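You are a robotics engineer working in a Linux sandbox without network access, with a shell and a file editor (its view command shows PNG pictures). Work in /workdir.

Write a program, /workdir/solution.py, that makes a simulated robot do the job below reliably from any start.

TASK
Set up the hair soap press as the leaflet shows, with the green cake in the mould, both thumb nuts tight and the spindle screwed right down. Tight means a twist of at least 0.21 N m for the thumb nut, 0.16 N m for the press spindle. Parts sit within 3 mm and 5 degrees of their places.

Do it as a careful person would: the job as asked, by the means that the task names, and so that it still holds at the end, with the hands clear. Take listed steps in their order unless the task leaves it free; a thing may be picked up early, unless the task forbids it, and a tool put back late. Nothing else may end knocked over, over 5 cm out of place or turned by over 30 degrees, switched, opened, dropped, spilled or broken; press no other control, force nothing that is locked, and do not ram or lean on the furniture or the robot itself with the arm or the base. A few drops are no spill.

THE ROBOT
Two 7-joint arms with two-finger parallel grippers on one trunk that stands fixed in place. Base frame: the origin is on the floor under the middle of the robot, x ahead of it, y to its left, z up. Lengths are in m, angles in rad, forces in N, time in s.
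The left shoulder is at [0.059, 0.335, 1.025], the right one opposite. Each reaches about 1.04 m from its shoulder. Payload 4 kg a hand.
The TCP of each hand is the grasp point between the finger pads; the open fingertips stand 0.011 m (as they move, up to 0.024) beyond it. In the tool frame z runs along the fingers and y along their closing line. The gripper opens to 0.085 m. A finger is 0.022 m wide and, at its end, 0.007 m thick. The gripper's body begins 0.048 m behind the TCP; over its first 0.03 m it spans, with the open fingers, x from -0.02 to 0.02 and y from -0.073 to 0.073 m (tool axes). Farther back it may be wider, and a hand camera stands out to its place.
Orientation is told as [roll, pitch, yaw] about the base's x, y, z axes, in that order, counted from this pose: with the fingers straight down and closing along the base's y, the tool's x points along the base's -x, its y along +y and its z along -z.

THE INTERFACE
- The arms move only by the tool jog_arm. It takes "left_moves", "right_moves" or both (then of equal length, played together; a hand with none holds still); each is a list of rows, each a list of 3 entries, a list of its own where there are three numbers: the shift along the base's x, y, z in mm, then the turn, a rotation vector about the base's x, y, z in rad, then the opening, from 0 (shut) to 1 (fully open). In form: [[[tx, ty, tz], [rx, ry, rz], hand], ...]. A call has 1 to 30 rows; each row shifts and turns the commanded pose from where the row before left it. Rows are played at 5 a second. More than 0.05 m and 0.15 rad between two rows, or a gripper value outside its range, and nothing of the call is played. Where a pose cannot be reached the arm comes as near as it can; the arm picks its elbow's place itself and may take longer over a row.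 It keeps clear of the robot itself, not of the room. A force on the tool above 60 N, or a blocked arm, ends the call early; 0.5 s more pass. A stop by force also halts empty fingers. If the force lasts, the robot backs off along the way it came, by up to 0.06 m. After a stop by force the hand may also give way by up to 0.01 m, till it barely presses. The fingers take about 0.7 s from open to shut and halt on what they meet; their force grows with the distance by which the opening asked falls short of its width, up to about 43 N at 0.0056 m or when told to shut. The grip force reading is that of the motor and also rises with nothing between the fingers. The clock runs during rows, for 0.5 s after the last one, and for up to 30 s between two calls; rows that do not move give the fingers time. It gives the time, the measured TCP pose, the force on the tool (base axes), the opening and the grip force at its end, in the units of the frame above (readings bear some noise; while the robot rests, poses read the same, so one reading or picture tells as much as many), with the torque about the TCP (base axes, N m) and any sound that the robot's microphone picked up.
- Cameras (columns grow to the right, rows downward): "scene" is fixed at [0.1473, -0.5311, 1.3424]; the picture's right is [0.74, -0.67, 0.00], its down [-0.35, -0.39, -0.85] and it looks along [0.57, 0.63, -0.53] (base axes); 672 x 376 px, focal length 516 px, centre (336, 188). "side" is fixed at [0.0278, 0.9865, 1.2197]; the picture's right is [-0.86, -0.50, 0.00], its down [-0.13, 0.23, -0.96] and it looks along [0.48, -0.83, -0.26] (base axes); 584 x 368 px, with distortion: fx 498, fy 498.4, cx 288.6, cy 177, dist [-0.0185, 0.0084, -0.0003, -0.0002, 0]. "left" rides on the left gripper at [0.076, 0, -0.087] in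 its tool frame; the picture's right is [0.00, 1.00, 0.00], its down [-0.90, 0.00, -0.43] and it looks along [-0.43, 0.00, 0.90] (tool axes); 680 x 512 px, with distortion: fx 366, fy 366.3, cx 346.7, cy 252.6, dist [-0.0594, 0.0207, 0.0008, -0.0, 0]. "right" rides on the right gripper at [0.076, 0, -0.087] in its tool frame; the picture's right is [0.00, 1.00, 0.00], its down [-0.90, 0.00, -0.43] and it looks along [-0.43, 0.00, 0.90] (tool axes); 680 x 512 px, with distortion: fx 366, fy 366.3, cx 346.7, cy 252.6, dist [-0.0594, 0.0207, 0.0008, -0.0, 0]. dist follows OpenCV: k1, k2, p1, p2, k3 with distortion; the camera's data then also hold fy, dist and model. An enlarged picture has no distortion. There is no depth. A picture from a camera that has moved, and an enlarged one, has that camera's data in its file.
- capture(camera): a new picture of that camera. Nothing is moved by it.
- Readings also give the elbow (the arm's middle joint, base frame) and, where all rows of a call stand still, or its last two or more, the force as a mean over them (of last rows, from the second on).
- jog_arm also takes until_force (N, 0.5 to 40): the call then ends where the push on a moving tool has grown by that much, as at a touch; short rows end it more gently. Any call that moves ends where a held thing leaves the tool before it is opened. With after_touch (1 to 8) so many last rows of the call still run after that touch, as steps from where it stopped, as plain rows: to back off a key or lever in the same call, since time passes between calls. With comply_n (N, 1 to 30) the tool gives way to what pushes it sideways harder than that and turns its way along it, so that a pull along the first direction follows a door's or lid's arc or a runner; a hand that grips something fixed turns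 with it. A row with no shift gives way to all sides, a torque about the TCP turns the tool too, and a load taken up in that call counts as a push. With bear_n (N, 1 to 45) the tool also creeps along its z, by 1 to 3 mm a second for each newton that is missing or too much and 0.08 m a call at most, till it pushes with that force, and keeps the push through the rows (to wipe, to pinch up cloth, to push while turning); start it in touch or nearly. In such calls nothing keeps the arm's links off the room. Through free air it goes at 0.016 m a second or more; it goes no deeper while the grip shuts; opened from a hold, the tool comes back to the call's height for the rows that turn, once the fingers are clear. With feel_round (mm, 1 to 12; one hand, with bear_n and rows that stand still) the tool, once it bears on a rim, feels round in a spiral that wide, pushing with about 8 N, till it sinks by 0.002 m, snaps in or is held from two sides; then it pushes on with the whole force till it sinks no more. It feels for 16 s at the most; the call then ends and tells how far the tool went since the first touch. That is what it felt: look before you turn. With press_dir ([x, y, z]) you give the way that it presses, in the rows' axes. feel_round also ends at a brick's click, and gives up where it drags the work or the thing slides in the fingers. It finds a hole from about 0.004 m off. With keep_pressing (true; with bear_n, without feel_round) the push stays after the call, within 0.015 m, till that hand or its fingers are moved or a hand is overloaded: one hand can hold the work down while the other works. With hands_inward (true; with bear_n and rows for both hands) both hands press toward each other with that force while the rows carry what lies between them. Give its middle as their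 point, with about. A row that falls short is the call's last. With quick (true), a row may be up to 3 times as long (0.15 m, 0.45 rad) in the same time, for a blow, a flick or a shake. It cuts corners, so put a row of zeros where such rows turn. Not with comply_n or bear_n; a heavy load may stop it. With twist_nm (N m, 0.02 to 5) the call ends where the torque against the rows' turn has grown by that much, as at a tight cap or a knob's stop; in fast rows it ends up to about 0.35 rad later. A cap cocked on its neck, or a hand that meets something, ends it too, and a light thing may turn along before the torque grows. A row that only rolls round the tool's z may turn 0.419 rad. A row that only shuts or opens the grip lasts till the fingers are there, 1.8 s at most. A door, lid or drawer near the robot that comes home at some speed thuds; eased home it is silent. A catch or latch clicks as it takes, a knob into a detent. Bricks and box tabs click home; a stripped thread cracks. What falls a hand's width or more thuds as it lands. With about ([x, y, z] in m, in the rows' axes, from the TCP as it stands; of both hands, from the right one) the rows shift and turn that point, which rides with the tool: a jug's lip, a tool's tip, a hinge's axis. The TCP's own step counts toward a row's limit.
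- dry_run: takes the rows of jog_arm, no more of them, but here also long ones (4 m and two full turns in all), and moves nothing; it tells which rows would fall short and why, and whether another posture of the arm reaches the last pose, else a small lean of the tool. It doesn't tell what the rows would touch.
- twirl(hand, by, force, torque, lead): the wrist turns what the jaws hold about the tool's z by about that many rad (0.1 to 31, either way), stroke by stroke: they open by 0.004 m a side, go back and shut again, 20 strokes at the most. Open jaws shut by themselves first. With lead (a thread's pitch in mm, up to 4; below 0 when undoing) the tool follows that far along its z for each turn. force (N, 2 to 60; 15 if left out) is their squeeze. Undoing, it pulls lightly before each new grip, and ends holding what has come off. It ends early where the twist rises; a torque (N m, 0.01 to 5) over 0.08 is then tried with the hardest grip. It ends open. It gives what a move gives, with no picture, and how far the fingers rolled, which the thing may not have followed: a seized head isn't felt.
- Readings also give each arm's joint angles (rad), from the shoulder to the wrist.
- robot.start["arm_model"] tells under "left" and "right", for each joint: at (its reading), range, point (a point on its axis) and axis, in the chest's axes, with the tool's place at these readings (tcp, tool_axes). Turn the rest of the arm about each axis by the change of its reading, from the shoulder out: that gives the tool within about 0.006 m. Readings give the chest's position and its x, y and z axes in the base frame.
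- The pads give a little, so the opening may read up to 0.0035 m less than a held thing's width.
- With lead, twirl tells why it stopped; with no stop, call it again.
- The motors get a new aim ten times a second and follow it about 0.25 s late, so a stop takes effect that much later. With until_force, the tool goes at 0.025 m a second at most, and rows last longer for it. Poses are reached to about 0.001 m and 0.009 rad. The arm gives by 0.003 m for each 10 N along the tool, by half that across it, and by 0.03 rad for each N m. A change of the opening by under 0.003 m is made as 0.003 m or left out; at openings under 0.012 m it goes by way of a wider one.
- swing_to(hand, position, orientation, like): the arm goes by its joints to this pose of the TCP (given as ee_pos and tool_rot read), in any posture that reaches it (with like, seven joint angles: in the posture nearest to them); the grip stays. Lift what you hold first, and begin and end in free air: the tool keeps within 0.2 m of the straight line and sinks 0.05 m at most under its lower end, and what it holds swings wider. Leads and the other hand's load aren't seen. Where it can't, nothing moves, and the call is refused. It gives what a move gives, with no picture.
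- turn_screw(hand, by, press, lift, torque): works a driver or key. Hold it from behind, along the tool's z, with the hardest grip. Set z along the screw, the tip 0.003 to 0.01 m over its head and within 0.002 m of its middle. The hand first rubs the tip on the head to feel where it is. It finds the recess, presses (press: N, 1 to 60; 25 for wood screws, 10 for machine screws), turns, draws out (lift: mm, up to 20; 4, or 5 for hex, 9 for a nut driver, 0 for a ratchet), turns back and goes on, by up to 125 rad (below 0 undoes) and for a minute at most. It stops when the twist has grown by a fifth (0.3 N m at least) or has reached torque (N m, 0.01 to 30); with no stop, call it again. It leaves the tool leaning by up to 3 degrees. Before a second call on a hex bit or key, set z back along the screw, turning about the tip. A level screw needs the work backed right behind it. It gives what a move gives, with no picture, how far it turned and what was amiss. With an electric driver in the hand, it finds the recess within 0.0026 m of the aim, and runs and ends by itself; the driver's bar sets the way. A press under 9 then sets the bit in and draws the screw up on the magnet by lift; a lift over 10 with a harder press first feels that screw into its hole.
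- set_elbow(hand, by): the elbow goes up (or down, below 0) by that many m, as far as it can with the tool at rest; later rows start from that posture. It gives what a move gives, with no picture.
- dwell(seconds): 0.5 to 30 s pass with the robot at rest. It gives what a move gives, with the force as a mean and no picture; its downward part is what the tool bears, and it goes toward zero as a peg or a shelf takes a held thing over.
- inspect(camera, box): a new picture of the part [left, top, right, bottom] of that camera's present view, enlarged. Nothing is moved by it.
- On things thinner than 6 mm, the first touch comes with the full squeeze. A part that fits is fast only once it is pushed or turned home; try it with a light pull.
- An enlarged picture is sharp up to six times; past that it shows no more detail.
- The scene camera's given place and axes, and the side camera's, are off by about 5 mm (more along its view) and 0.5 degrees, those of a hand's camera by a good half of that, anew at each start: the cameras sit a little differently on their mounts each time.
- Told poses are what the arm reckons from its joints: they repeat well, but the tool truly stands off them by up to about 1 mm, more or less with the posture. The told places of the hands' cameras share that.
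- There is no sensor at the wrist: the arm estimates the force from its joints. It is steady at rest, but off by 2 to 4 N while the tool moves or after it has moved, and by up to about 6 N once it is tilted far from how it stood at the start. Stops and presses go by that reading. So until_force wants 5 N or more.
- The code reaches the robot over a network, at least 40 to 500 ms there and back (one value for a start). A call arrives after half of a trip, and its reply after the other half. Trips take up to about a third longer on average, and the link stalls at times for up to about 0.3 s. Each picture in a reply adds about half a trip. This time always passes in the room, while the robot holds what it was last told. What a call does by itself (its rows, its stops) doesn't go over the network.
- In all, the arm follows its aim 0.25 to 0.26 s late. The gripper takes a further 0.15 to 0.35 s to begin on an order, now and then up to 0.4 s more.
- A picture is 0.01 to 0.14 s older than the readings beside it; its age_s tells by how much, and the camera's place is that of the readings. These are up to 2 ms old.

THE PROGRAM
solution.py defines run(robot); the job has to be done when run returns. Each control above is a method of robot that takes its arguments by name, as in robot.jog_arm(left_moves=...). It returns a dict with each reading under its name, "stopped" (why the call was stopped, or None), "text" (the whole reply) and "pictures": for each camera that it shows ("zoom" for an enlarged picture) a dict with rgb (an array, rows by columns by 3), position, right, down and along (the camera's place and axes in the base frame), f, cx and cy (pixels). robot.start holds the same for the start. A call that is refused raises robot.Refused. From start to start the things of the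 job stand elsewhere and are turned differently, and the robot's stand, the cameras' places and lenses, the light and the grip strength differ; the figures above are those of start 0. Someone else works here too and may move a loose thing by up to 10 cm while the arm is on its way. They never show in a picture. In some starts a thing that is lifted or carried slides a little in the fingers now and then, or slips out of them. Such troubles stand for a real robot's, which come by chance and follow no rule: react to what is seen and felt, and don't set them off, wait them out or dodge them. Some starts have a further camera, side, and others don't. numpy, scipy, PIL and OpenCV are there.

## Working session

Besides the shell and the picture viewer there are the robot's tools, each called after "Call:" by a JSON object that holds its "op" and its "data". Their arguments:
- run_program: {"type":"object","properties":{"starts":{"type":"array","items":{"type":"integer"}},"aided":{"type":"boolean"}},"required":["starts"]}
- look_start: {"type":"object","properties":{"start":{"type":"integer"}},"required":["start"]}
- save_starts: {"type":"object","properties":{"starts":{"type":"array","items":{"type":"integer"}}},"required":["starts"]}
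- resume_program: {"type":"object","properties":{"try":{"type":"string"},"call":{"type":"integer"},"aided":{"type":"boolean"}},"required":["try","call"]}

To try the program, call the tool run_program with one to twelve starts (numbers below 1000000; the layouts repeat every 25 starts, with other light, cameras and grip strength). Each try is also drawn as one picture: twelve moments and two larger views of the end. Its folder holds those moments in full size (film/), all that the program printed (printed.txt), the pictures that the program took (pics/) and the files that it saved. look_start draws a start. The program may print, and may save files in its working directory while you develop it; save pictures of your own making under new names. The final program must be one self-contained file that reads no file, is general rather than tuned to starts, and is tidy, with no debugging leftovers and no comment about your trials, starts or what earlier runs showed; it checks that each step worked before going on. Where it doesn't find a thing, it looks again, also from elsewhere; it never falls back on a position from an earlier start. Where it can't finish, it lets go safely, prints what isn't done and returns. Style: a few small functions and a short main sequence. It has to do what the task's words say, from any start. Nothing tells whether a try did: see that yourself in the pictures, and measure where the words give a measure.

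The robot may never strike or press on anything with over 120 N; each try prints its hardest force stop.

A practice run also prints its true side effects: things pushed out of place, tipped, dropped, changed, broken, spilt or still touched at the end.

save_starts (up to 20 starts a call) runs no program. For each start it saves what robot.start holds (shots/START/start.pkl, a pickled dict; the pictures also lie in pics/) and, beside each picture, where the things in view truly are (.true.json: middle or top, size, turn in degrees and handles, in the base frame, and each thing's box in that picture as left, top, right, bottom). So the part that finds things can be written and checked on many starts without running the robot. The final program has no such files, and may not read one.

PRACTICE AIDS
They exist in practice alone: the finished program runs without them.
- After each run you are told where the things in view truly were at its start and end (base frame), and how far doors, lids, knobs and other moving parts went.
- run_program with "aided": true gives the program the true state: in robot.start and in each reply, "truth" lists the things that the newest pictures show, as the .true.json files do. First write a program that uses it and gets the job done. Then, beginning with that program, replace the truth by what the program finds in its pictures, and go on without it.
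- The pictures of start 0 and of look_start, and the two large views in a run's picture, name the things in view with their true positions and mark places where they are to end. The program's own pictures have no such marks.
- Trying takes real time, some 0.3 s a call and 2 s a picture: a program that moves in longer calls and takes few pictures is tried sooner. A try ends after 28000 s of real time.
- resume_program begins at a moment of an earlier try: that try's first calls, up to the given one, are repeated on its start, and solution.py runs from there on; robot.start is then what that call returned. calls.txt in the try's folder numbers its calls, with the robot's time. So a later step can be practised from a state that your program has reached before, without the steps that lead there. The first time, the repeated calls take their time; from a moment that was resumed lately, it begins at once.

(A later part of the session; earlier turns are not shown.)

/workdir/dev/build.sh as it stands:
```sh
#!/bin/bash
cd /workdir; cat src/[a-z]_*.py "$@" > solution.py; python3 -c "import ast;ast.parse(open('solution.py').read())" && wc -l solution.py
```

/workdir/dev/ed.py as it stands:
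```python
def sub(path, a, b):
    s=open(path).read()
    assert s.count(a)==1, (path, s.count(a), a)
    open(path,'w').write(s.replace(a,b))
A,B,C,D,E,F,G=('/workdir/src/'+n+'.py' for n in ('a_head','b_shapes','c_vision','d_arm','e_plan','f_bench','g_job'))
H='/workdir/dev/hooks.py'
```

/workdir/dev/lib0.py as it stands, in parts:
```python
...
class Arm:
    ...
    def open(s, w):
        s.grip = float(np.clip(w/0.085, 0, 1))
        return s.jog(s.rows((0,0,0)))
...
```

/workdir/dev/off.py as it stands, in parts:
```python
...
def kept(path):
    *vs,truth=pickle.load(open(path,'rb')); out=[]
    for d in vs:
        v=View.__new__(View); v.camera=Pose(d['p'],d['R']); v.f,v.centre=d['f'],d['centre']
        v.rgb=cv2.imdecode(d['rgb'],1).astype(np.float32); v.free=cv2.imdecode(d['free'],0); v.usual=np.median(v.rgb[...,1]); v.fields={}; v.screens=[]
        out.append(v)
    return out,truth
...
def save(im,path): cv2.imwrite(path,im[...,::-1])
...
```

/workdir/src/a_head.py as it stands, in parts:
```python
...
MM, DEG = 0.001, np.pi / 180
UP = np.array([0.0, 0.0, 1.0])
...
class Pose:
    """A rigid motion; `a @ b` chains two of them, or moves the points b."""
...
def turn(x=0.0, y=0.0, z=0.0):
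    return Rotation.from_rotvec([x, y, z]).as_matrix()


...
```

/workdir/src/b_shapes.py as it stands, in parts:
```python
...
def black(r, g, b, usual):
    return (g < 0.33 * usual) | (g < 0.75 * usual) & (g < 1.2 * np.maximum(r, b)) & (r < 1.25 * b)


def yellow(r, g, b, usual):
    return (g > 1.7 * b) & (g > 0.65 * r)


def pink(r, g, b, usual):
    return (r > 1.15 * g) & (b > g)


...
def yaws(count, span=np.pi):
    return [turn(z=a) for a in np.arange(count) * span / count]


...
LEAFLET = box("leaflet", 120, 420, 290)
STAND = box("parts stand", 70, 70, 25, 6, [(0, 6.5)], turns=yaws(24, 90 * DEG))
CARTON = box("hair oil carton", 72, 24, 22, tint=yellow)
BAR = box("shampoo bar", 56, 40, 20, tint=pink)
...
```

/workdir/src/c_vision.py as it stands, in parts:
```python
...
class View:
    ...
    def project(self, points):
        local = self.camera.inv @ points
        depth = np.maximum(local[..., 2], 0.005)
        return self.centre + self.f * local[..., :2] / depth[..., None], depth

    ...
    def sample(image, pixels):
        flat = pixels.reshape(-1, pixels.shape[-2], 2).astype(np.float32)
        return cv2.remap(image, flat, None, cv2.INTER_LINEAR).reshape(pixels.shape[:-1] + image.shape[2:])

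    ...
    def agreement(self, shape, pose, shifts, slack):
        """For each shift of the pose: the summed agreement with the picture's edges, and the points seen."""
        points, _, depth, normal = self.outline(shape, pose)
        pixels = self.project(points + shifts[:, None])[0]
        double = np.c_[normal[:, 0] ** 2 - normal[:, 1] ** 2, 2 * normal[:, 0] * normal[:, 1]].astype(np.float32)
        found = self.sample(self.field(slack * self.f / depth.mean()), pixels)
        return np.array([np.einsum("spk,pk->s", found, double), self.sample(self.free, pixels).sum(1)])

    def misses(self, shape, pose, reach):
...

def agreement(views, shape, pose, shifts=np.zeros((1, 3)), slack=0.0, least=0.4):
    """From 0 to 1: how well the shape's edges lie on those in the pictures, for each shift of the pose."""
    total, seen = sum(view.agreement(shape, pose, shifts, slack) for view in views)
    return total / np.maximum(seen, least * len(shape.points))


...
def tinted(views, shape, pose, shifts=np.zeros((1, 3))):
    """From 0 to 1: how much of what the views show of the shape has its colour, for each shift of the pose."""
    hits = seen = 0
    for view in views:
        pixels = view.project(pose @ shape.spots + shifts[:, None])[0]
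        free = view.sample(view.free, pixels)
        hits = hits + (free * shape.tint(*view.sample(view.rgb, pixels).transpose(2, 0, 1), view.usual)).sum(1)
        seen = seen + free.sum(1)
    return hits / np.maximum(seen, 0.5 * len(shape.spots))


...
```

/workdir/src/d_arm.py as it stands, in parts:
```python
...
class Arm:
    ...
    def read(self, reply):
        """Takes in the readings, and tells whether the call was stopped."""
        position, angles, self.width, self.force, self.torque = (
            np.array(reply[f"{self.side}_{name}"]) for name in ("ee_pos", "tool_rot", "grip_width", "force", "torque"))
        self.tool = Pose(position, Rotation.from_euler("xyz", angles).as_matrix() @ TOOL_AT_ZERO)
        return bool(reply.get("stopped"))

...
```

View /tmp/m.jpg

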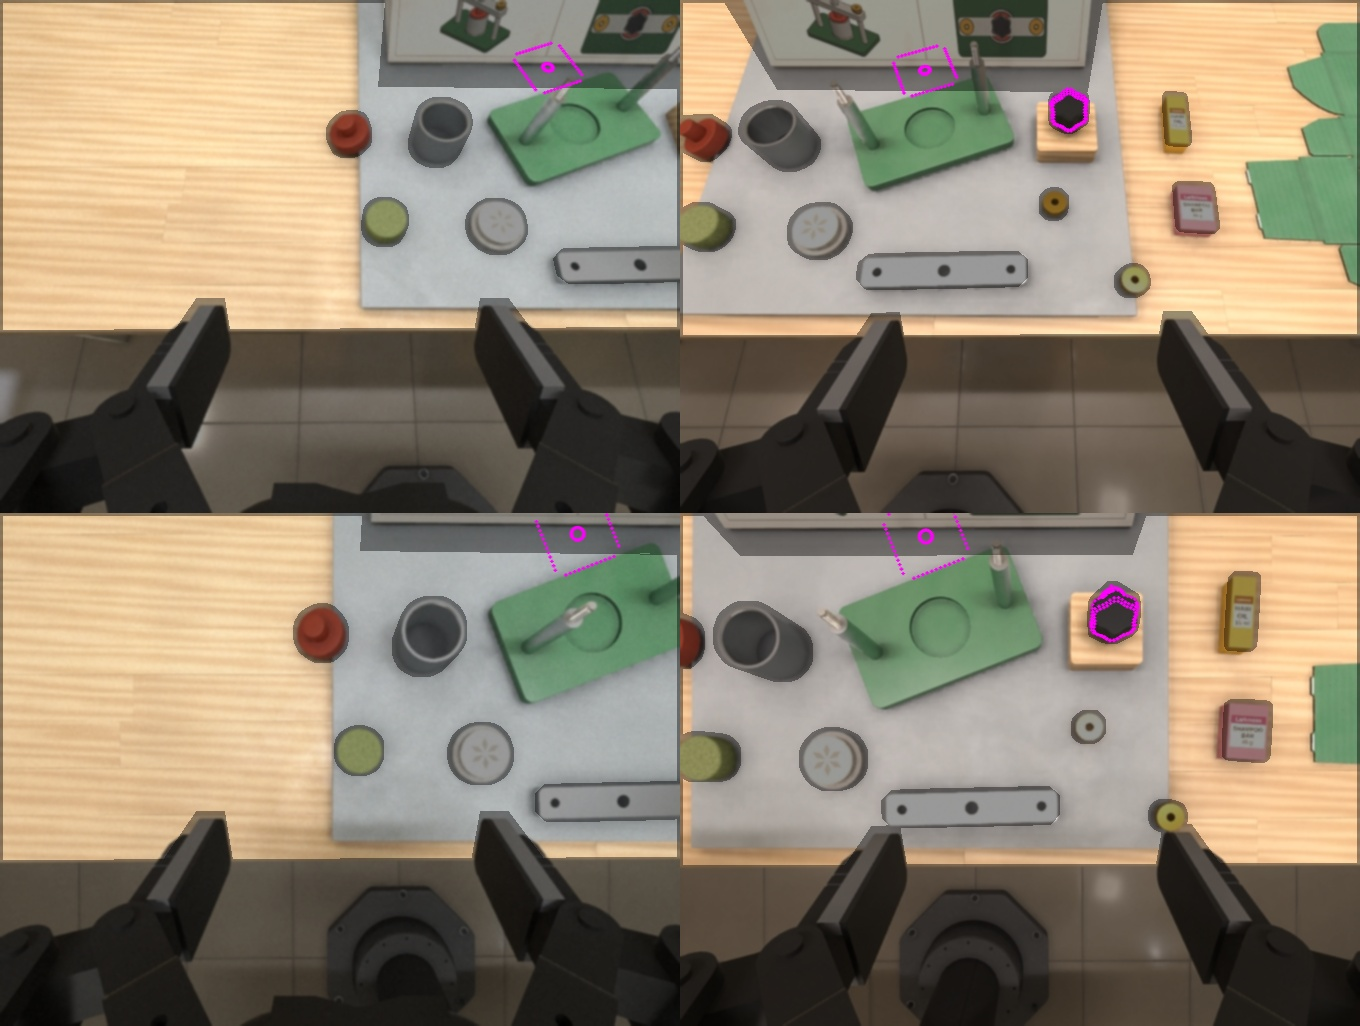

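```bash
cd /workdir/dev && cat > /tmp/e.py <<'EOF'
from ed import *
sub(B, "(g < 0.75 * usual)", "(g < 0.6 * usual)")
sub(B, '''def pink(''', '''def wooden(r, g, b, usual):
    return (r > 1.12 * b) & (r >= g)


def pink(''')
sub(B, "[(0, 6.5)], turns=yaws(24, 90 * DEG))", "[(0, 6.5)], tint=wooden, turns=yaws(24, 90 * DEG))")
sub(C, '''def agreement(views, shape, pose, shifts=np.zeros((1, 3)), slack=0.0, least=0.4):
    """From 0 to 1: how well the shape's edges lie on those in the pictures, for each shift of the pose."""
    total, seen = sum(view.agreement(shape, pose, shifts, slack) for view in views)
    return total / np.maximum(seen, least * len(shape.points))
''', '''def share(tallies, least):
    """The hits for each point seen, from the views' tallies of both; less where no view sees the least number."""
    hits, seen = np.swapaxes(tallies, 0, 1)
    return hits.sum(0) / np.maximum(seen.sum(0), 1) * np.minimum(seen.max(0) / least, 1)


def agreement(views, shape, pose, shifts=np.zeros((1, 3)), slack=0.0, least=0.4):
    """From 0 to 1: how well the shape's edges lie on those in the pictures, for each shift of the pose."""
    return share([view.agreement(shape, pose, shifts, slack) for view in views], least * len(shape.points))
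''')
sub(C, '''    hits = seen = 0
    for view in views:
        pixels = view.project(pose @ shape.spots + shifts[:, None])[0]
        free = view.sample(view.free, pixels)
        hits = hits + (free * shape.tint(*view.sample(view.rgb, pixels).transpose(2, 0, 1), view.usual)).sum(1)
        seen = seen + free.sum(1)
    return hits / np.maximum(seen, 0.5 * len(shape.spots))
''', '''    return share([view.colouring(shape, pose, shifts) for view in views], 0.5 * len(shape.spots))
''')
sub(C, '''        return np.array([np.einsum("spk,pk->s", found, double), self.sample(self.free, pixels).sum(1)])
''', '''        return np.einsum("spk,pk->s", found, double), self.sample(self.free, pixels).sum(1)

    def colouring(self, shape, pose, shifts):
        """For each shift of the pose: how many of the shape's spots have its colour, and how many are seen."""
        pixels = self.project(pose @ shape.spots + shifts[:, None])[0]
        free, colours = self.sample(self.free, pixels), self.sample(self.rgb, pixels).transpose(2, 0, 1)
        return (free * shape.tint(*colours, self.usual)).sum(1), free.sum(1)
''')
EOF
PYTHONPATH=. python3 /tmp/e.py && cd .. && dev/build.sh dev/hooks.py && cd dev && time python3 t11.py
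```

```text
1255 solution.py
start25 k000 40s board [1. 1.]  base 0.63 brid 0.86 die 0.68 pist 0.68 cake 0.73 ring 0.69 nut 0.76 nut 0.76 stan 0.75 spin 0.20 bar 0.33[10@627,-288] cart 0.41[38@730,-259]
start25 k001 40s board [1. 1.]  base 0.56 brid 0.88 die 0.72 pist 0.68 cake 0.74 ring 0.74 nut 0.75 nut 0.70 stan 0.76 spin 0.23 bar 0.54 cart 0.45
start26 k000 39s board [1. 1.]  base 0.61 brid 0.87 die 0.68 pist 0.66 cake 0.78 ring 0.69 nut 0.76 nut 0.76 stan 0.84 spin 0.30 bar 0.79 cart 0.75
start26 k001 38s board [1. 0.]  base 0.58 brid 0.87 die 0.65 pist 0.66 cake 0.76 ring 0.76 nut 0.76 nut 0.74<13> stan 0.86 spin 0.35 bar 0.79 cart 0.78
start27 k000 39s board [1. 0.]  base 0.59 brid 0.86 die 0.76 pist 0.72 cake 0.70 ring 0.76 nut 0.76 nut 0.76 stan 0.82 spin 0.28 bar 0.78 cart 0.75
start27 k001 38s board [ 1. -0.]  base 0.59 brid 0.86 die 0.78 pist 0.71 cake 0.70 ring 0.72 nut 0.74 nut 0.73 stan 0.81 spin 0.29 bar 0.77 cart 0.76
start28 k000 38s board [1. 1.]  base 0.62 brid 0.87 die 0.70 pist 0.58 cake 0.80 ring 0.69 nut 0.79 nut 0.75 stan 0.83 spin 0.40 bar 0.78 cart 0.67
start28 k001 38s board [2. 1.]  base 0.53 brid 0.83 die 0.72 pist 0.64 cake 0.80 ring 0.73 nut 0.76 nut 0.74 stan 0.80 spin 0.38 bar 0.79 cart 0.75
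start29 k000 38s board [-0.  1.]  base 0.64 brid 0.87 die 0.75 pist 0.62 cake 0.55 ring 0.69 nut 0.76 nut 0.75 stan 0.83 spin 0.36 bar 0.79 cart 0.69
start29 k001 38s board [2. 1.]  base 0.64 brid 0.88 die 0.54 pist 0.64 cake 0.61 ring 0.76 nut 0.79 nut 0.78 stan 0.83 spin 0.25 bar 0.78 cart 0.74
start30 k000 38s board [-1.  1.]  base 0.53 brid 0.75 die 0.70 pist 0.58 cake 0.78 ring 0.70 nut 0.73 nut 0.73 stan 0.78 spin 0.24 bar 0.80 cart 0.74
start30 k001 38s board [1. 0.]  base 0.59 brid 0.80 die 0.81 pist 0.60 cake 0.84 ring 0.77 nut 0.77 nut 0.73 stan 0.83 spin 0.24 bar 0.77 cart 0.76
start31 k000 36s board [1. 0.]  base 0.59 brid 0.88 die 0.76 pist 0.67 cake 0.78 ring 0.68 nut 0.78 nut 0.71 stan 0.85 spin 0.50 bar 0.78 cart 0.75
start31 k001 36s board [2. 2.]  base 0.56 brid 0.83 die 0.80 pist 0.61 cake 0.78 ring 0.75 nut 0.76 nut 0.75 stan 0.86 spin 0.39 bar 0.79 cart 0.77
start32 k000 35s board [1. 2.]  base 0.63 brid 0.86 die 0.74 pist 0.67 cake 0.75 ring 0.67 nut 0.77 nut 0.75 stan 0.80 spin 0.27 bar 0.43 cart 0.49
start32 k001 35s board [2. 2.]  base 0.57 brid 0.86 die 0.76 pist 0.69 cake 0.76 ring 0.75 nut 0.76 nut 0.75 stan 0.70 spin 0.33 bar 0.50 cart 0.49
start34 k000 36s board [-1.  2.]  base 0.61 brid 0.87 die 0.75 pist 0.61 cake 0.58 ring 0.68 nut 0.78 nut 0.76 stan 0.85 spin 0.25 bar 0.79 cart 0.77
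start34 k001 37s board [1. 2.]  base 0.68 brid 0.87 die 0.79 pist 0.64 cake 0.62 ring 0.72 nut 0.78 nut 0.76 stan 0.86 spin 0.38 bar 0.80 cart 0.79
start35 k000 41s board [-1. -0.]  base 0.61 brid 0.89 die 0.79 pist 0.62 cake 0.76 ring 0.69 nut 0.76 nut 0.69<9> stan 0.47 spin 0.64 bar 0.78 cart 0.73
start35 k001 40s board [ 1. -0.]  base 0.68 brid 0.87 die 0.80 pist 0.64 cake 0.72 ring 0.75 nut 0.84 nut 0.75<12> stan 0.56 spin 0.52 bar 0.79 cart 0.77
start36 k000 41s board [-8.  1.]  base 0.59 brid 0.87 die 0.70 pist 0.64 cake 0.67 ring 0.67 nut 0.74 nut 0.74 stan 0.80 spin 0.44 bar 0.79 cart 0.74
start36 k001 41s board [2. 1.]  base 0.57 brid 0.78 die 0.77 pist 0.57 cake 0.73 ring 0.69 nut 0.79 nut 0.75 stan 0.85 spin 0.39 bar 0.77 cart 0.78
start37 k000 41s board [2. 0.]  base 0.61 brid 0.87 die 0.73 pist 0.71 cake 0.62 ring 0.63 nut 0.77 nut 0.74<12> stan 0.41[6@739,-249] spin 0.66 bar 0.79 cart 0.72
start37 k001 41s board [2. 1.]  base 0.58 brid 0.87 die 0.79 pist 0.72 cake 0.63<-17> ring 0.68 nut 0.75<12> nut 0.74<13> stan 0.50 spin 0.55 bar 0.79 cart 0.76
real	7m53.837s
user	15m16.892s
sys	0m8.765s
```

```bash
cd /workdir/dev && cat > /tmp/t.py <<'EOF'
exec(open('/workdir/dev/off.py').read())
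for st in (25,32,35,28,30):
  V,T=kept(f'/workdir/runs/025_start{st}/k000_survey.pkl')
  for s in (CARTON,BAR):
    t=T[s.name][0]; pose=Pose(np.array(t['centre'])-UP*s.height/2,turn(z=(t['yaw']+90)*DEG))
    for v in V[1::2]:
        print(st,s.name[-4:],v.usual,v.sample(v.rgb,v.project(pose@s.spots)[0][None])[0].round().astype(int).tolist(), tinted([v],s,pose), agreement([v],s,pose,slack=.001), t['size'])
V,T=kept(f'/workdir/runs/025_start25/k000_survey.pkl'); V2,T=kept(f'/workdir/runs/025_start32/k000_survey.pkl')
save(np.hstack([V[1].rgb,V2[3].rgb]),'/tmp/m.jpg')
EOF
python3 /tmp/t.py
```

```text
25 rton 200.0 [[255, 255, 138], [252, 250, 119], [255, 255, 153], [255, 255, 151]] [0.5] [0.56] [0.024, 0.072, 0.022]
25 rton 204.0 [[255, 255, 139], [255, 254, 119], [254, 254, 156], [255, 255, 154]] [0.5] [0.59] [0.024, 0.072, 0.022]
25  bar 200.0 [[255, 237, 250], [255, 238, 251], [255, 236, 249], [255, 238, 251]] [0.] [0.77] [0.04, 0.056, 0.02]
25  bar 204.0 [[255, 240, 254], [255, 242, 255], [255, 238, 253], [255, 240, 254]] [0.] [0.75] [0.04, 0.056, 0.02]
32 rton 197.0 [[254, 254, 152], [255, 255, 153], [255, 255, 158], [254, 255, 155]] [0.] [0.55] [0.024, 0.072, 0.022]
32 rton 185.0 [[252, 253, 142], [254, 254, 143], [254, 255, 145], [255, 254, 146]] [1.] [0.59] [0.024, 0.072, 0.022]
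32  bar 197.0 [[254, 235, 254], [255, 237, 254], [254, 235, 254], [253, 234, 252]] [0.] [0.73] [0.04, 0.056, 0.02]
32  bar 185.0 [[255, 222, 244], [255, 222, 245], [255, 221, 243], [255, 223, 244]] [0.25] [0.66] [0.04, 0.056, 0.02]
35 rton 166.0 [[255, 233, 106], [254, 234, 103], [254, 231, 105], [255, 231, 104]] [1.] [0.69] [0.024, 0.072, 0.022]
35 rton 160.0 [[255, 223, 101], [255, 224, 99], [254, 221, 101], [254, 221, 99]] [1.] [0.69] [0.024, 0.072, 0.022]
35  bar 166.0 [[255, 192, 196], [255, 192, 196], [255, 191, 196], [255, 192, 197]] [1.] [0.75] [0.04, 0.056, 0.02]
35  bar 160.0 [[254, 182, 186], [255, 183, 187], [255, 183, 187], [255, 184, 188]] [1.] [0.74] [0.04, 0.056, 0.02]
28 rton 155.0 [[245, 221, 114], [241, 211, 100], [245, 223, 118], [244, 223, 117]] [1.] [0.67] [0.024, 0.072, 0.022]
28 rton 158.0 [[248, 223, 115], [246, 213, 102], [249, 226, 120], [249, 226, 119]] [1.] [0.77] [0.024, 0.072, 0.022]
28  bar 155.0 [[243, 186, 201], [243, 188, 202], [242, 184, 199], [243, 185, 200]] [1.] [0.78] [0.04, 0.056, 0.02]
28  bar 158.0 [[246, 188, 203], [245, 187, 203], [245, 186, 201], [246, 186, 202]] [1.] [0.7] [0.04, 0.056, 0.02]
30 rton 138.0 [[224, 203, 92], [224, 204, 90], [221, 201, 100], [221, 201, 98]] [1.] [0.65] [0.024, 0.072, 0.022]
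30 rton 133.0 [[216, 197, 91], [217, 197, 89], [216, 197, 92], [216, 196, 91]] [1.] [0.77] [0.024, 0.072, 0.022]
30  bar 138.0 [[219, 168, 186], [219, 169, 186], [219, 169, 184], [218, 168, 182]] [1.] [0.73] [0.04, 0.056, 0.02]
30  bar 133.0 [[210, 161, 177], [211, 161, 179], [210, 160, 176], [212, 162, 179]] [1.] [0.77] [0.04, 0.056, 0.02][ WARN:0@1.029] global loadsave.cpp:1063 imwrite_ Unsupported depth image for selected encoder is fallbacked to CV_8U.
```

View /tmp/m.jpg

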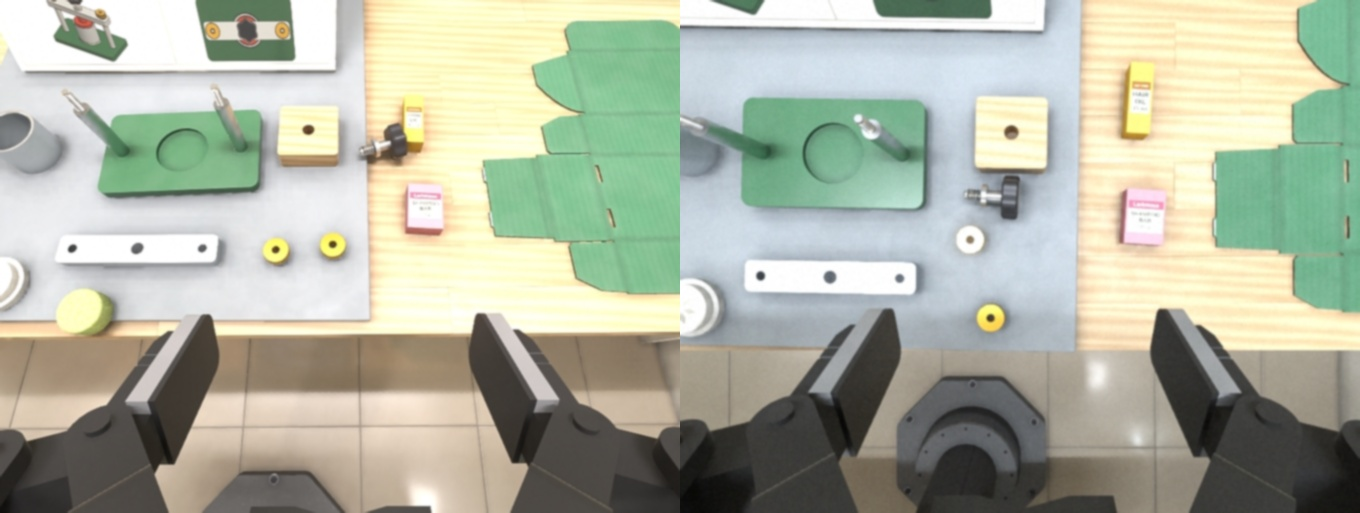

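```bash
cd /workdir/dev && cat > /tmp/e.py <<'EOF'
from ed import *
sub(B, "(g > 1.7 * b) & (g > 0.65 * r)", "(g > 1.5 * b) & (g > 0.8 * r)")
sub(B, "(r > 1.15 * g) & (b > g)", "(r > 1.04 * g) & (b > g)")
EOF
PYTHONPATH=. python3 /tmp/e.py && python3 t11.py '/workdir/runs/025_start[23][52]/k*_survey.pkl' && cd .. && dev/build.sh dev/hooks.py
```

```text
start25 k000 37s board [1. 1.]  base 0.63 brid 0.86 die 0.68 pist 0.68 cake 0.73 ring 0.69 nut 0.76 nut 0.76 stan 0.75 spin 0.20 bar 0.79 cart 0.62
start25 k001 38s board [1. 1.]  base 0.56 brid 0.88 die 0.72 pist 0.68 cake 0.74 ring 0.74 nut 0.75 nut 0.70 stan 0.76 spin 0.23 bar 0.77 cart 0.68
start32 k000 36s board [1. 2.]  base 0.63 brid 0.86 die 0.74 pist 0.67 cake 0.75 ring 0.67 nut 0.77 nut 0.75 stan 0.80 spin 0.27 bar 0.78 cart 0.70
start32 k001 35s board [2. 2.]  base 0.57 brid 0.86 die 0.76 pist 0.69 cake 0.76 ring 0.75 nut 0.76 nut 0.75 stan 0.70 spin 0.33 bar 0.76 cart 0.70
start35 k000 41s board [-1. -0.]  base 0.61 brid 0.89 die 0.79 pist 0.62 cake 0.76 ring 0.69 nut 0.76 nut 0.69<9> stan 0.47 spin 0.64 bar 0.78 cart 0.73
start35 k001 41s board [ 1. -0.]  base 0.68 brid 0.87 die 0.80 pist 0.64 cake 0.72 ring 0.75 nut 0.84 nut 0.75<12> stan 0.56 spin 0.52 bar 0.79 cart 0.77
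1255 solution.py
```

Call:
{"op": "run_program", "data": {"starts": [3,4,5], "aided": true}}

```text
start 3: the program ran to its end; ended at 1512 s after 553 calls; force stops 0; side effects: none; picture: runs/032_start3/film.png
truly, at the start (base frame, m): press base middle [0.706, 0.02, 0.808], turned -91.0 degrees; flower die middle [0.565, 0.211, 0.763], turned 158.0 degrees; mould ring middle [0.713, 0.175, 0.776], turned -91.0 degrees; soap cake middle [0.647, 0.216, 0.765], turned -2.0 degrees; press piston middle [0.751, 0.276, 0.769], turned -109.0 degrees; press bridge middle [0.548, 0.016, 0.761], turned -85.0 degrees; thumb nut middle [0.539, -0.137, 0.761], turned 124.0 degrees; thumb nut middle [0.657, -0.187, 0.761], turned 72.0 degrees; press spindle middle [0.747, -0.258, 0.759], turned -75.0 degrees; shampoo bar middle [0.638, -0.29, 0.755], turned -94.0 degrees; parts stand middle [0.724, -0.16, 0.766], turned -91.0 degrees; green mailer left inner wall middle [0.658, -0.401, 0.746], turned to 0.0 degrees (shut 90.0, open 0.0); hair oil carton middle [0.758, -0.291, 0.756], turned -84.0 degrees; green mailer left wall top middle [0.658, -0.435, 0.746], turned to 0.0 degrees (shut 90.0, open 0.0); green mailer left front ear middle [0.572, -0.48, 0.746], turned to -0.0 degrees (shut 90.0, open 0.0); green mailer left outer wall middle [0.658, -0.47, 0.746], turned to -0.0 degrees (shut 90.0, open 0.0)
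truly, at the end (base frame, m): press base middle [0.707, 0.02, 0.808], turned -91.0 degrees; flower die middle [0.707, 0.02, 0.772], turned 129.0 degrees; mould ring middle [0.707, 0.02, 0.793], turned -122.0 degrees; soap cake middle [0.706, 0.02, 0.792], turned -13.0 degrees; press piston middle [0.708, 0.019, 0.819], turned -119.0 degrees; press bridge middle [0.707, 0.02, 0.846], turned -91.0 degrees; thumb nut middle [0.708, 0.09, 0.86], turned 126.0 degrees; thumb nut middle [0.705, -0.05, 0.86], turned 59.0 degrees; press spindle middle [0.707, 0.02, 0.862], turned 49.0 degrees; green mailer left front ear middle [0.572, -0.48, 0.746], turned to -0.0 degrees (shut 90.0, open 0.0); green mailer front wall middle [0.57, -0.6, 0.746], turned to 0.0 degrees (shut 90.0, open 0.0); green mailer left outer wall middle [0.658, -0.47, 0.746], turned to -0.0 degrees (shut 90.0, open 0.0); green mailer left wall top middle [0.658, -0.435, 0.746], turned to 0.0 degrees (shut 90.0, open 0.0); green mailer left inner wall middle [0.658, -0.401, 0.746], turned to 0.0 degrees (shut 90.0, open 0.0); green mailer middle [0.658, -0.6, 0.746], turned -90.0 degrees; green mailer right front ear middle [0.572, -0.72, 0.746], turned to -0.0 degrees (shut 90.0, open 0.0)
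truly, parts that move: green mailer left inner wall turns from 90 (shut) to 0 (open) degrees: 0 at the start, 0 to 0 on the way, 0 at the end; green mailer left wall top turns from 90 (shut) to 0 (open) degrees: 0 at the start, 0 to 0 on the way, 0 at the end; green mailer left front ear turns from 90 (shut) to 0 (open) degrees: -0 at the start, -0 to -0 on the way, -0 at the end; green mailer left outer wall turns from 90 (shut) to 0 (open) degrees: -0 at the start, -0 to -0 on the way, -0 at the end; green mailer front wall turns from 90 (shut) to 0 (open) degrees: 0 at the start, 0 to 0 on the way, 0 at the end; green mailer left back ear turns from 90 (shut) to 0 (open) degrees: 0 at the start, 0 to 0 on the way, 0 at the end; green mailer right front ear turns from 90 (shut) to 0 (open) degrees: -0 at the start, -0 to -0 on the way, -0 at the end
tilt 0.0 err [ 0.8 -0.8 -0.3] tilt 0 rel [-1.1  0.9 -0.7] yaw 0.04
ON PRESS press spindle 0.52 [707  20 873] tilt 0.0 err [-0.  -0.   1.1] tilt 0 rel [ 0.7 -0.1 92.1] yaw -71.31
  stroke 120 stop 0 at 0.37 z 11.1 [-3.3  3.4  0.8]
  stroke 120 stop 0 at 0.37 z 10.5 [-2.6  2.8  0.9]
  stroke 120 stop 0 at 0.37 z 9.9 [-3.8  1.2 -0.6]
  stroke 120 stop 0 at 0.37 z 9.4 [-2.2  1.2  0.6]
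  stroke 120 stop 0 at 0.37 z 8.8 [-2.8  0.3  0. ]
  stroke 120 stop 0 at 0.37 z 8.2 [-2.9  0.2  0.8]
  stroke 120 stop 0 at 0.37 z 7.6 [-2.7  0.6 -1.2]
  stroke 120 stop 0 at 0.37 z 7.0 [-3.1 -0.1 -0.9]
  stroke 120 stop 0 at 0.37 z 6.4 [-2.7 -0.7  0.3]
  stroke 120 stop 0 at 0.37 z 5.9 [0.7 0.7 1.4]
  stroke 120 stop 0 at 0.37 z 5.3 [ 0.5  0.3 -1. ]
  stroke 120 stop 0 at 0.37 z 4.7 [-3.8 -0.1  0.2]
  stroke 120 stop 0 at 0.37 z 4.1 [-2.  -1.2  0.2]
  stroke 120 stop 0 at 0.37 z 3.5 [-2. -1. -3.]
  stroke 120 stop 0 at 0.37 z 2.9 [ 1.2 -1.1 -0.7]
  stroke 120 stop 0 at 0.37 z 2.4 [-1.9  1.2 -0.6]
  stroke 120 stop 0 at 0.37 z 1.8 [ 1.5 -0.6  0.2]
   [stop 528] stopped in row 16 (left hand): the torque grew by the amount asked; the commanded pose is now the measured one
  stroke 107 stop 1 at 0.37 z 1.2 [ 2.3 -0.7 -0.6]
   [stop 532] stopped in row 3 (left hand): the torque grew by the amount asked; the commanded pose is now the measured one
  stroke 9 stop 1 at 0.37 z 0.7 [ 0.3  0.7 -0.7]
   [stop 536] stopped in row 3 (left hand): the torque grew by the amount asked; the commanded pose is now the measured one
  stroke 4 stop 1 at 0.37 z 0.6 [-1.   0.1  0.3]
   [stop 540] stopped in row 2 (left hand): the torque grew by the amount asked; the commanded pose is now the measured one
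  stroke 1 stop 1 at 0.19 z 0.6 [1.3 2.2 0.3]
   [stop 544] stopped in row 2 (left hand): the torque grew by the amount asked; the commanded pose is now the measured one
  stroke 1 stop 1 at 0.19 z 0.6 [-0.2  1.   1.2]
base press base 0.52 [707  20 807] tilt 0.0 err [-0.  -0.3 -0.6] tilt 0 rel [ 0.5 -0.1 -0.3] yaw -0.06
ON PRESS press spindle 0.54 [707  20 862] tilt 0.0 err [ 0.3 -0.1 -0.2] tilt 0 rel [ 0.2 -0.3 81.2] yaw -69.96
=== checkpoint 9 calls 553 time 1511.9 real 1588 cpu 135
TRUE {'base': [[0.0, 0.0, 0.0, 0]], 'die': [[0.0, 0.0, -36.0, 0]], 'ring': [[0.0, 0.0, -15.0, 0]], 'cake': [[-1.0, 0.0, -16.0, 0]], 'piston': [[1.0, -1.0, 11.0, 0]], 'bridge': [[0.0, 0.0, 38.0, 0]], 'nut': [[1.0, 70.0, 52.0, 0], [-2.0, -70.0, 52.0, 0]], 'spindle': [[0.0, 0.0, 54.0, 0]], 'board': [[64.0, -1.0, -59.0, 0]]}

start 4: the program ran to its end; ended at 1684 s after 643 calls; force stops 0; side effects: none; picture: runs/032_start4/film.png
truly, at the start (base frame, m): press base middle [0.718, 0.137, 0.808], turned -89.0 degrees; flower die middle [0.543, 0.358, 0.763], turned 19.0 degrees; mould ring middle [0.72, 0.292, 0.776], turned -89.0 degrees; soap cake middle [0.654, 0.39, 0.764], turned -166.0 degrees; press piston middle [0.743, 0.399, 0.767], turned -88.0 degrees; press bridge middle [0.594, 0.134, 0.761], turned -89.0 degrees; thumb nut middle [0.606, -0.006, 0.761], turned -52.0 degrees; thumb nut middle [0.667, -0.053, 0.761], turned -148.0 degrees; press spindle middle [0.737, -0.111, 0.775], turned -22.0 degrees; shampoo bar middle [0.638, -0.19, 0.755], turned -94.0 degrees; parts stand middle [0.742, -0.043, 0.766], turned -89.0 degrees; green mailer left inner wall middle [0.658, -0.301, 0.746], turned to 0.0 degrees (shut 90.0, open 0.0); hair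 oil carton middle [0.758, -0.185, 0.756], turned -94.0 degrees; green mailer left front ear middle [0.571, -0.38, 0.746], turned to -0.0 degrees (shut 90.0, open 0.0); green mailer left wall top middle [0.658, -0.335, 0.746], turned to 0.0 degrees (shut 90.0, open 0.0)
truly, at the end (base frame, m): press base middle [0.718, 0.137, 0.808], turned -89.0 degrees; flower die middle [0.718, 0.136, 0.772], turned 16.0 degrees; mould ring middle [0.718, 0.136, 0.793], turned -115.0 degrees; soap cake middle [0.718, 0.136, 0.792], turned 172.0 degrees; press piston middle [0.718, 0.135, 0.819], turned -109.0 degrees; press bridge middle [0.719, 0.136, 0.846], turned -89.0 degrees; thumb nut middle [0.717, 0.207, 0.86], turned -66.0 degrees; thumb nut middle [0.719, 0.067, 0.86], turned -162.0 degrees; press spindle middle [0.719, 0.136, 0.862], turned -54.0 degrees; green mailer front wall middle [0.57, -0.5, 0.746], turned to 0.0 degrees (shut 90.0, open 0.0); green mailer right front ear middle [0.571, -0.62, 0.746], turned to -0.0 degrees (shut 90.0, open 0.0); green mailer left front ear middle [0.571, -0.38, 0.746], turned to -0.0 degrees (shut 90.0, open 0.0); green mailer middle [0.658, -0.5, 0.746], turned -90.0 degrees; green mailer right outer wall middle [0.658, -0.63, 0.746], turned to -0.0 degrees (shut 90.0, open 0.0); green mailer left outer wall middle [0.658, -0.37, 0.746], turned to -0.0 degrees (shut 90.0, open 0.0); green mailer right wall top middle [0.658, -0.665, 0.746], turned to 0.0 degrees (shut 90.0, open 0.0)
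truly, parts that move: green mailer left inner wall turns from 90 (shut) to 0 (open) degrees: 0 at the start, 0 to 0 on the way, 0 at the end; green mailer left front ear turns from 90 (shut) to 0 (open) degrees: -0 at the start, -0 to -0 on the way, -0 at the end; green mailer left wall top turns from 90 (shut) to 0 (open) degrees: 0 at the start, 0 to 0 on the way, 0 at the end; green mailer left outer wall turns from 90 (shut) to 0 (open) degrees: -0 at the start, -0 to -0 on the way, -0 at the end; green mailer front wall turns from 90 (shut) to 0 (open) degrees: 0 at the start, 0 to 0 on the way, 0 at the end; green mailer right front ear turns from 90 (shut) to 0 (open) degrees: -0 at the start, -0 to -0 on the way, -0 at the end; green mailer right outer wall turns from 90 (shut) to 0 (open) degrees: -0 at the start, -0 to -0 on the way, -0 at the end; green mailer right wall top turns from 90 (shut) to 0 (open) degrees: 0 at the start, 0 to 0 on the way, 0 at the end
.0, 0]], 'spindle': [[1.0, 0.0, 64.0, 0]], 'board': [[65.0, 1.0, -59.0, 0]]}
strokes left lean 12 [ 53.46 -86.54]
base press base 0.38 [719 136 808] tilt 0.0 err [ 0.9 -0.7  0.3] tilt 0 rel [-0.4 -0.2  0.3] yaw 0.10
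ON PRESS press spindle 0.62 [720 137 873] tilt 0.0 err [ 1.3 -0.2  1.3] tilt 0 rel [ 0.5 -1.4 91.7] yaw -59.91
  stroke 140 stop 0 at 0.37 z 10.7 [1.3 0.5 2.5]
  stroke 140 stop 0 at 0.37 z 10.0 [-1.1  3.6 -0.8]
  stroke 140 stop 0 at 0.37 z 9.4 [-3.5  1.8  1.6]
   [stop 574] stopped in row 14 (left hand): the torque grew by the amount asked; the commanded pose is now the measured one
  stroke 95 stop 1 at 0.37 z 8.7 [-1.1  1.2 -0.4]
  stroke 140 stop 0 at 0.37 z 8.2 [-1.3  1.1 -0.8]
  stroke 140 stop 0 at 0.37 z 7.5 [-2.2 -0.1  0. ]
  stroke 140 stop 0 at 0.37 z 6.9 [-0.6  0.1  0.1]
  stroke 140 stop 0 at 0.37 z 6.2 [-1.7 -0.6  0.8]
  stroke 140 stop 0 at 0.37 z 5.5 [1.  0.6 1.8]
  stroke 140 stop 0 at 0.37 z 4.8 [-2.9  1.3 -0.8]
  stroke 140 stop 0 at 0.37 z 4.1 [-1.6 -0.9  1.3]
  stroke 140 stop 0 at 0.37 z 3.4 [-1.7 -1.7 -0.3]
  stroke 140 stop 0 at 0.37 z 2.8 [-0.4  0.7  3.3]
  stroke 140 stop 0 at 0.37 z 2.1 [-1.   0.8 -0.3]
  stroke 140 stop 0 at 0.37 z 1.4 [-0.7  0.4 -0.1]
   [stop 622] stopped in row 14 (left hand): the torque grew by the amount asked; the commanded pose is now the measured one
  stroke 95 stop 1 at 0.37 z 0.7 [-1.   0.2  0.7]
   [stop 626] stopped in row 3 (left hand): the torque grew by the amount asked; the commanded pose is now the measured one
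  stroke 12 stop 1 at 0.37 z 0.3 [-1.7  0.   1.6]
   [stop 630] stopped in row 2 (left hand): the torque grew by the amount asked; the commanded pose is now the measured one
  stroke 1 stop 1 at 0.19 z 0.2 [ 0.   1.6 -1. ]
   [stop 634] stopped in row 2 (left hand): the torque grew by the amount asked; the commanded pose is now the measured one
  stroke 2 stop 1 at 0.19 z 0.2 [-2.5  1.9  0.1]
base press base 0.44 [719 136 810] tilt 0.0 err [ 1.3 -1.   2.4] tilt 0 rel [-0.2 -0.4  2.1] yaw 0.04
ON PRESS press spindle 0.67 [720 136 863] tilt 0.0 err [1.1 0.5 0.9] tilt 0 rel [ 0.4 -0.8 79.3] yaw -54.74
=== checkpoint 9 calls 643 time 1684.3 real 1739 cpu 223
TRUE {'base': [[0.0, 0.0, 0.0, 0]], 'die': [[0.0, -1.0, -36.0, 0]], 'ring': [[0.0, -1.0, -15.0, 0]], 'cake': [[0.0, -1.0, -16.0, 0]], 'piston': [[0.0, -2.0, 11.0, 0]], 'bridge': [[1.0, -1.0, 38.0, 0]], 'nut': [[-1.0, 70.0, 52.0, 0], [1.0, -70.0, 52.0, 0]], 'spindle': [[1.0, -1.0, 54.0, 0]], 'board': [[66.0, 1.0, -59.0, 0]]}

start 5: the program ran to its end; ended at 1936 s after 684 calls; force stops 0; side effects: none; picture: runs/032_start5/film.png
truly, at the start (base frame, m): press base middle [0.707, 0.088, 0.808], turned -88.0 degrees; flower die middle [0.567, 0.228, 0.763], turned -5.0 degrees; mould ring middle [0.706, 0.243, 0.776], turned -88.0 degrees; soap cake middle [0.558, 0.299, 0.765], turned -176.0 degrees; press piston middle [0.762, 0.348, 0.768], turned 39.0 degrees; press bridge middle [0.529, 0.033, 0.761], turned -96.0 degrees; thumb nut middle [0.667, -0.094, 0.761], turned 55.0 degrees; thumb nut middle [0.63, -0.153, 0.761], turned -20.0 degrees; press spindle middle [0.754, -0.161, 0.775], turned -46.0 degrees; shampoo bar middle [0.638, -0.24, 0.755], turned -94.0 degrees;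 work board middle [0.772, 0.09, 0.749], turned -88.0 degrees
truly, at the end (base frame, m): press base middle [0.708, 0.088, 0.808], turned -88.0 degrees; flower die middle [0.708, 0.088, 0.772], turned -29.0 degrees; mould ring middle [0.709, 0.088, 0.793], turned -127.0 degrees; soap cake middle [0.706, 0.088, 0.792], turned 171.0 degrees; press piston middle [0.709, 0.088, 0.819], turned 19.0 degrees; press bridge middle [0.709, 0.088, 0.846], turned -88.0 degrees; thumb nut middle [0.706, 0.157, 0.86], turned 37.0 degrees; thumb nut middle [0.71, 0.018, 0.86], turned -17.0 degrees; press spindle middle [0.709, 0.088, 0.862], turned -117.0 degrees; green mailer front wall middle [0.57, -0.55, 0.746], turned to 0.0 degrees (shut 90.0, open 0.0); green mailer left front ear middle [0.571, -0.43, 0.746], turned to -0.0 degrees (shut 90.0, open 0.0); green mailer middle [0.658, -0.55, 0.746], turned -90.0 degrees; green mailer left outer wall middle [0.658, -0.42, 0.746], turned to -0.0 degrees (shut 90.0, open 0.0); green mailer right front ear middle [0.571, -0.67, 0.746], turned to -0.0 degrees (shut 90.0, open 0.0); green mailer left wall top middle [0.658, -0.385, 0.746], turned to 0.0 degrees (shut 90.0, open 0.0); green mailer left inner wall middle [0.658, -0.351, 0.746], turned to 0.0 degrees (shut 90.0, open 0.0)
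truly, parts that move: green mailer left inner wall turns from 90 (shut) to 0 (open) degrees: 0 at the start, 0 to 0 on the way, 0 at the end; green mailer left front ear turns from 90 (shut) to 0 (open) degrees: -0 at the start, -0 to -0 on the way, -0 at the end; green mailer left wall top turns from 90 (shut) to 0 (open) degrees: 0 at the start, 0 to 0 on the way, 0 at the end; green mailer left outer wall turns from 90 (shut) to 0 (open) degrees: -0 at the start, -0 to -0 on the way, -0 at the end; green mailer front wall turns from 90 (shut) to 0 (open) degrees: 0 at the start, 0 to 0 on the way, 0 at the end; green mailer right front ear turns from 90 (shut) to 0 (open) degrees: -0 at the start, -0 to -0 on the way, -0 at the end
rd': [[64.0, 2.0, -59.0, 0]]}
strokes left lean 12 [ 49.15 -90.85]
base press base 0.48 [709  88 807] tilt 0.0 err [ 0.6 -0.3 -0.7] tilt 0 rel [-0.4 -0.1 -0.9] yaw -0.05
ON PRESS press spindle 0.55 [709  88 872] tilt 0.0 err [-0.1  0.2  0.2] tilt 0 rel [ 0.5 -0.3 91.6] yaw -60.15
  stroke 140 stop 0 at 0.37 z 10.6 [-2.5  1.7  3.5]
  stroke 140 stop 0 at 0.37 z 9.9 [-2.2  1.7  3.1]
  stroke 140 stop 0 at 0.37 z 9.3 [-1.5  1.3  2.9]
  stroke 140 stop 0 at 0.37 z 8.6 [-2.8  0.   1.8]
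  stroke 140 stop 0 at 0.37 z 7.9 [-2.8  0.8  2.4]
  stroke 140 stop 0 at 0.37 z 7.2 [-2.4  1.3  2.3]
  stroke 140 stop 0 at 0.37 z 6.5 [-2.   0.6  1.8]
  stroke 140 stop 0 at 0.37 z 5.9 [-3.4  1.2  3.4]
  stroke 140 stop 0 at 0.37 z 5.2 [-3.7  1.3  2.6]
  stroke 140 stop 0 at 0.37 z 4.5 [-3.3  0.   2.3]
  stroke 140 stop 0 at 0.37 z 3.8 [-0.9  1.3  1.5]
  stroke 140 stop 0 at 0.37 z 3.1 [-1.2  0.6  1.4]
  stroke 140 stop 0 at 0.37 z 2.5 [-0.8  1.6  0.7]
  stroke 140 stop 0 at 0.37 z 1.8 [ 0.2 -0.7  1.4]
  stroke 140 stop 0 at 0.37 z 1.1 [-1.8  0.7  2.3]
   [stop 659] stopped in row 10 (left hand): the torque grew by the amount asked; the commanded pose is now the measured one
  stroke 63 stop 1 at 0.37 z 0.4 [1.  0.3 3.1]
   [stop 663] stopped in row 3 (left hand): the torque grew by the amount asked; the commanded pose is now the measured one
  stroke 5 stop 1 at 0.37 z 0.1 [ 1.  -0.6  4.1]
   [stop 667] stopped in row 2 (left hand): the torque grew by the amount asked; the commanded pose is now the measured one
  stroke 4 stop 1 at 0.37 z 0.1 [-0.5  0.5  3. ]
   [stop 671] stopped in row 2 (left hand): the torque grew by the amount asked; the commanded pose is now the measured one
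  stroke 2 stop 1 at 0.19 z 0.1 [0.6 1.5 4.4]
   [stop 675] stopped in row 2 (left hand): the torque grew by the amount asked; the commanded pose is now the measured one
  stroke 2 stop 1 at 0.19 z 0.1 [ 1.7 -0.6  2.5]
base press base 0.52 [709  88 808] tilt 0.0 err [ 1.1 -0.4 -0.2] tilt 0 rel [-0.1 -0.5  0.5] yaw -0.13
ON PRESS press spindle 0.57 [709  88 862] tilt 0.0 err [ 0.5 -0.1  0.5] tilt 0 rel [ 0.3 -0.4 81.4] yaw -58.97
=== checkpoint 9 calls 684 time 1935.8 real 1982 cpu 146
TRUE {'base': [[0.0, 0.0, 0.0, 0]], 'die': [[0.0, 0.0, -36.0, 0]], 'ring': [[1.0, 0.0, -15.0, 0]], 'cake': [[-2.0, 0.0, -16.0, 0]], 'piston': [[1.0, 0.0, 11.0, 0]], 'bridge': [[1.0, 0.0, 38.0, 0]], 'nut': [[-2.0, 69.0, 52.0, 0], [2.0, -70.0, 52.0, 0]], 'spindle': [[1.0, 0.0, 54.0, 0]], 'board': [[64.0, 2.0, -59.0, 0]]}
```

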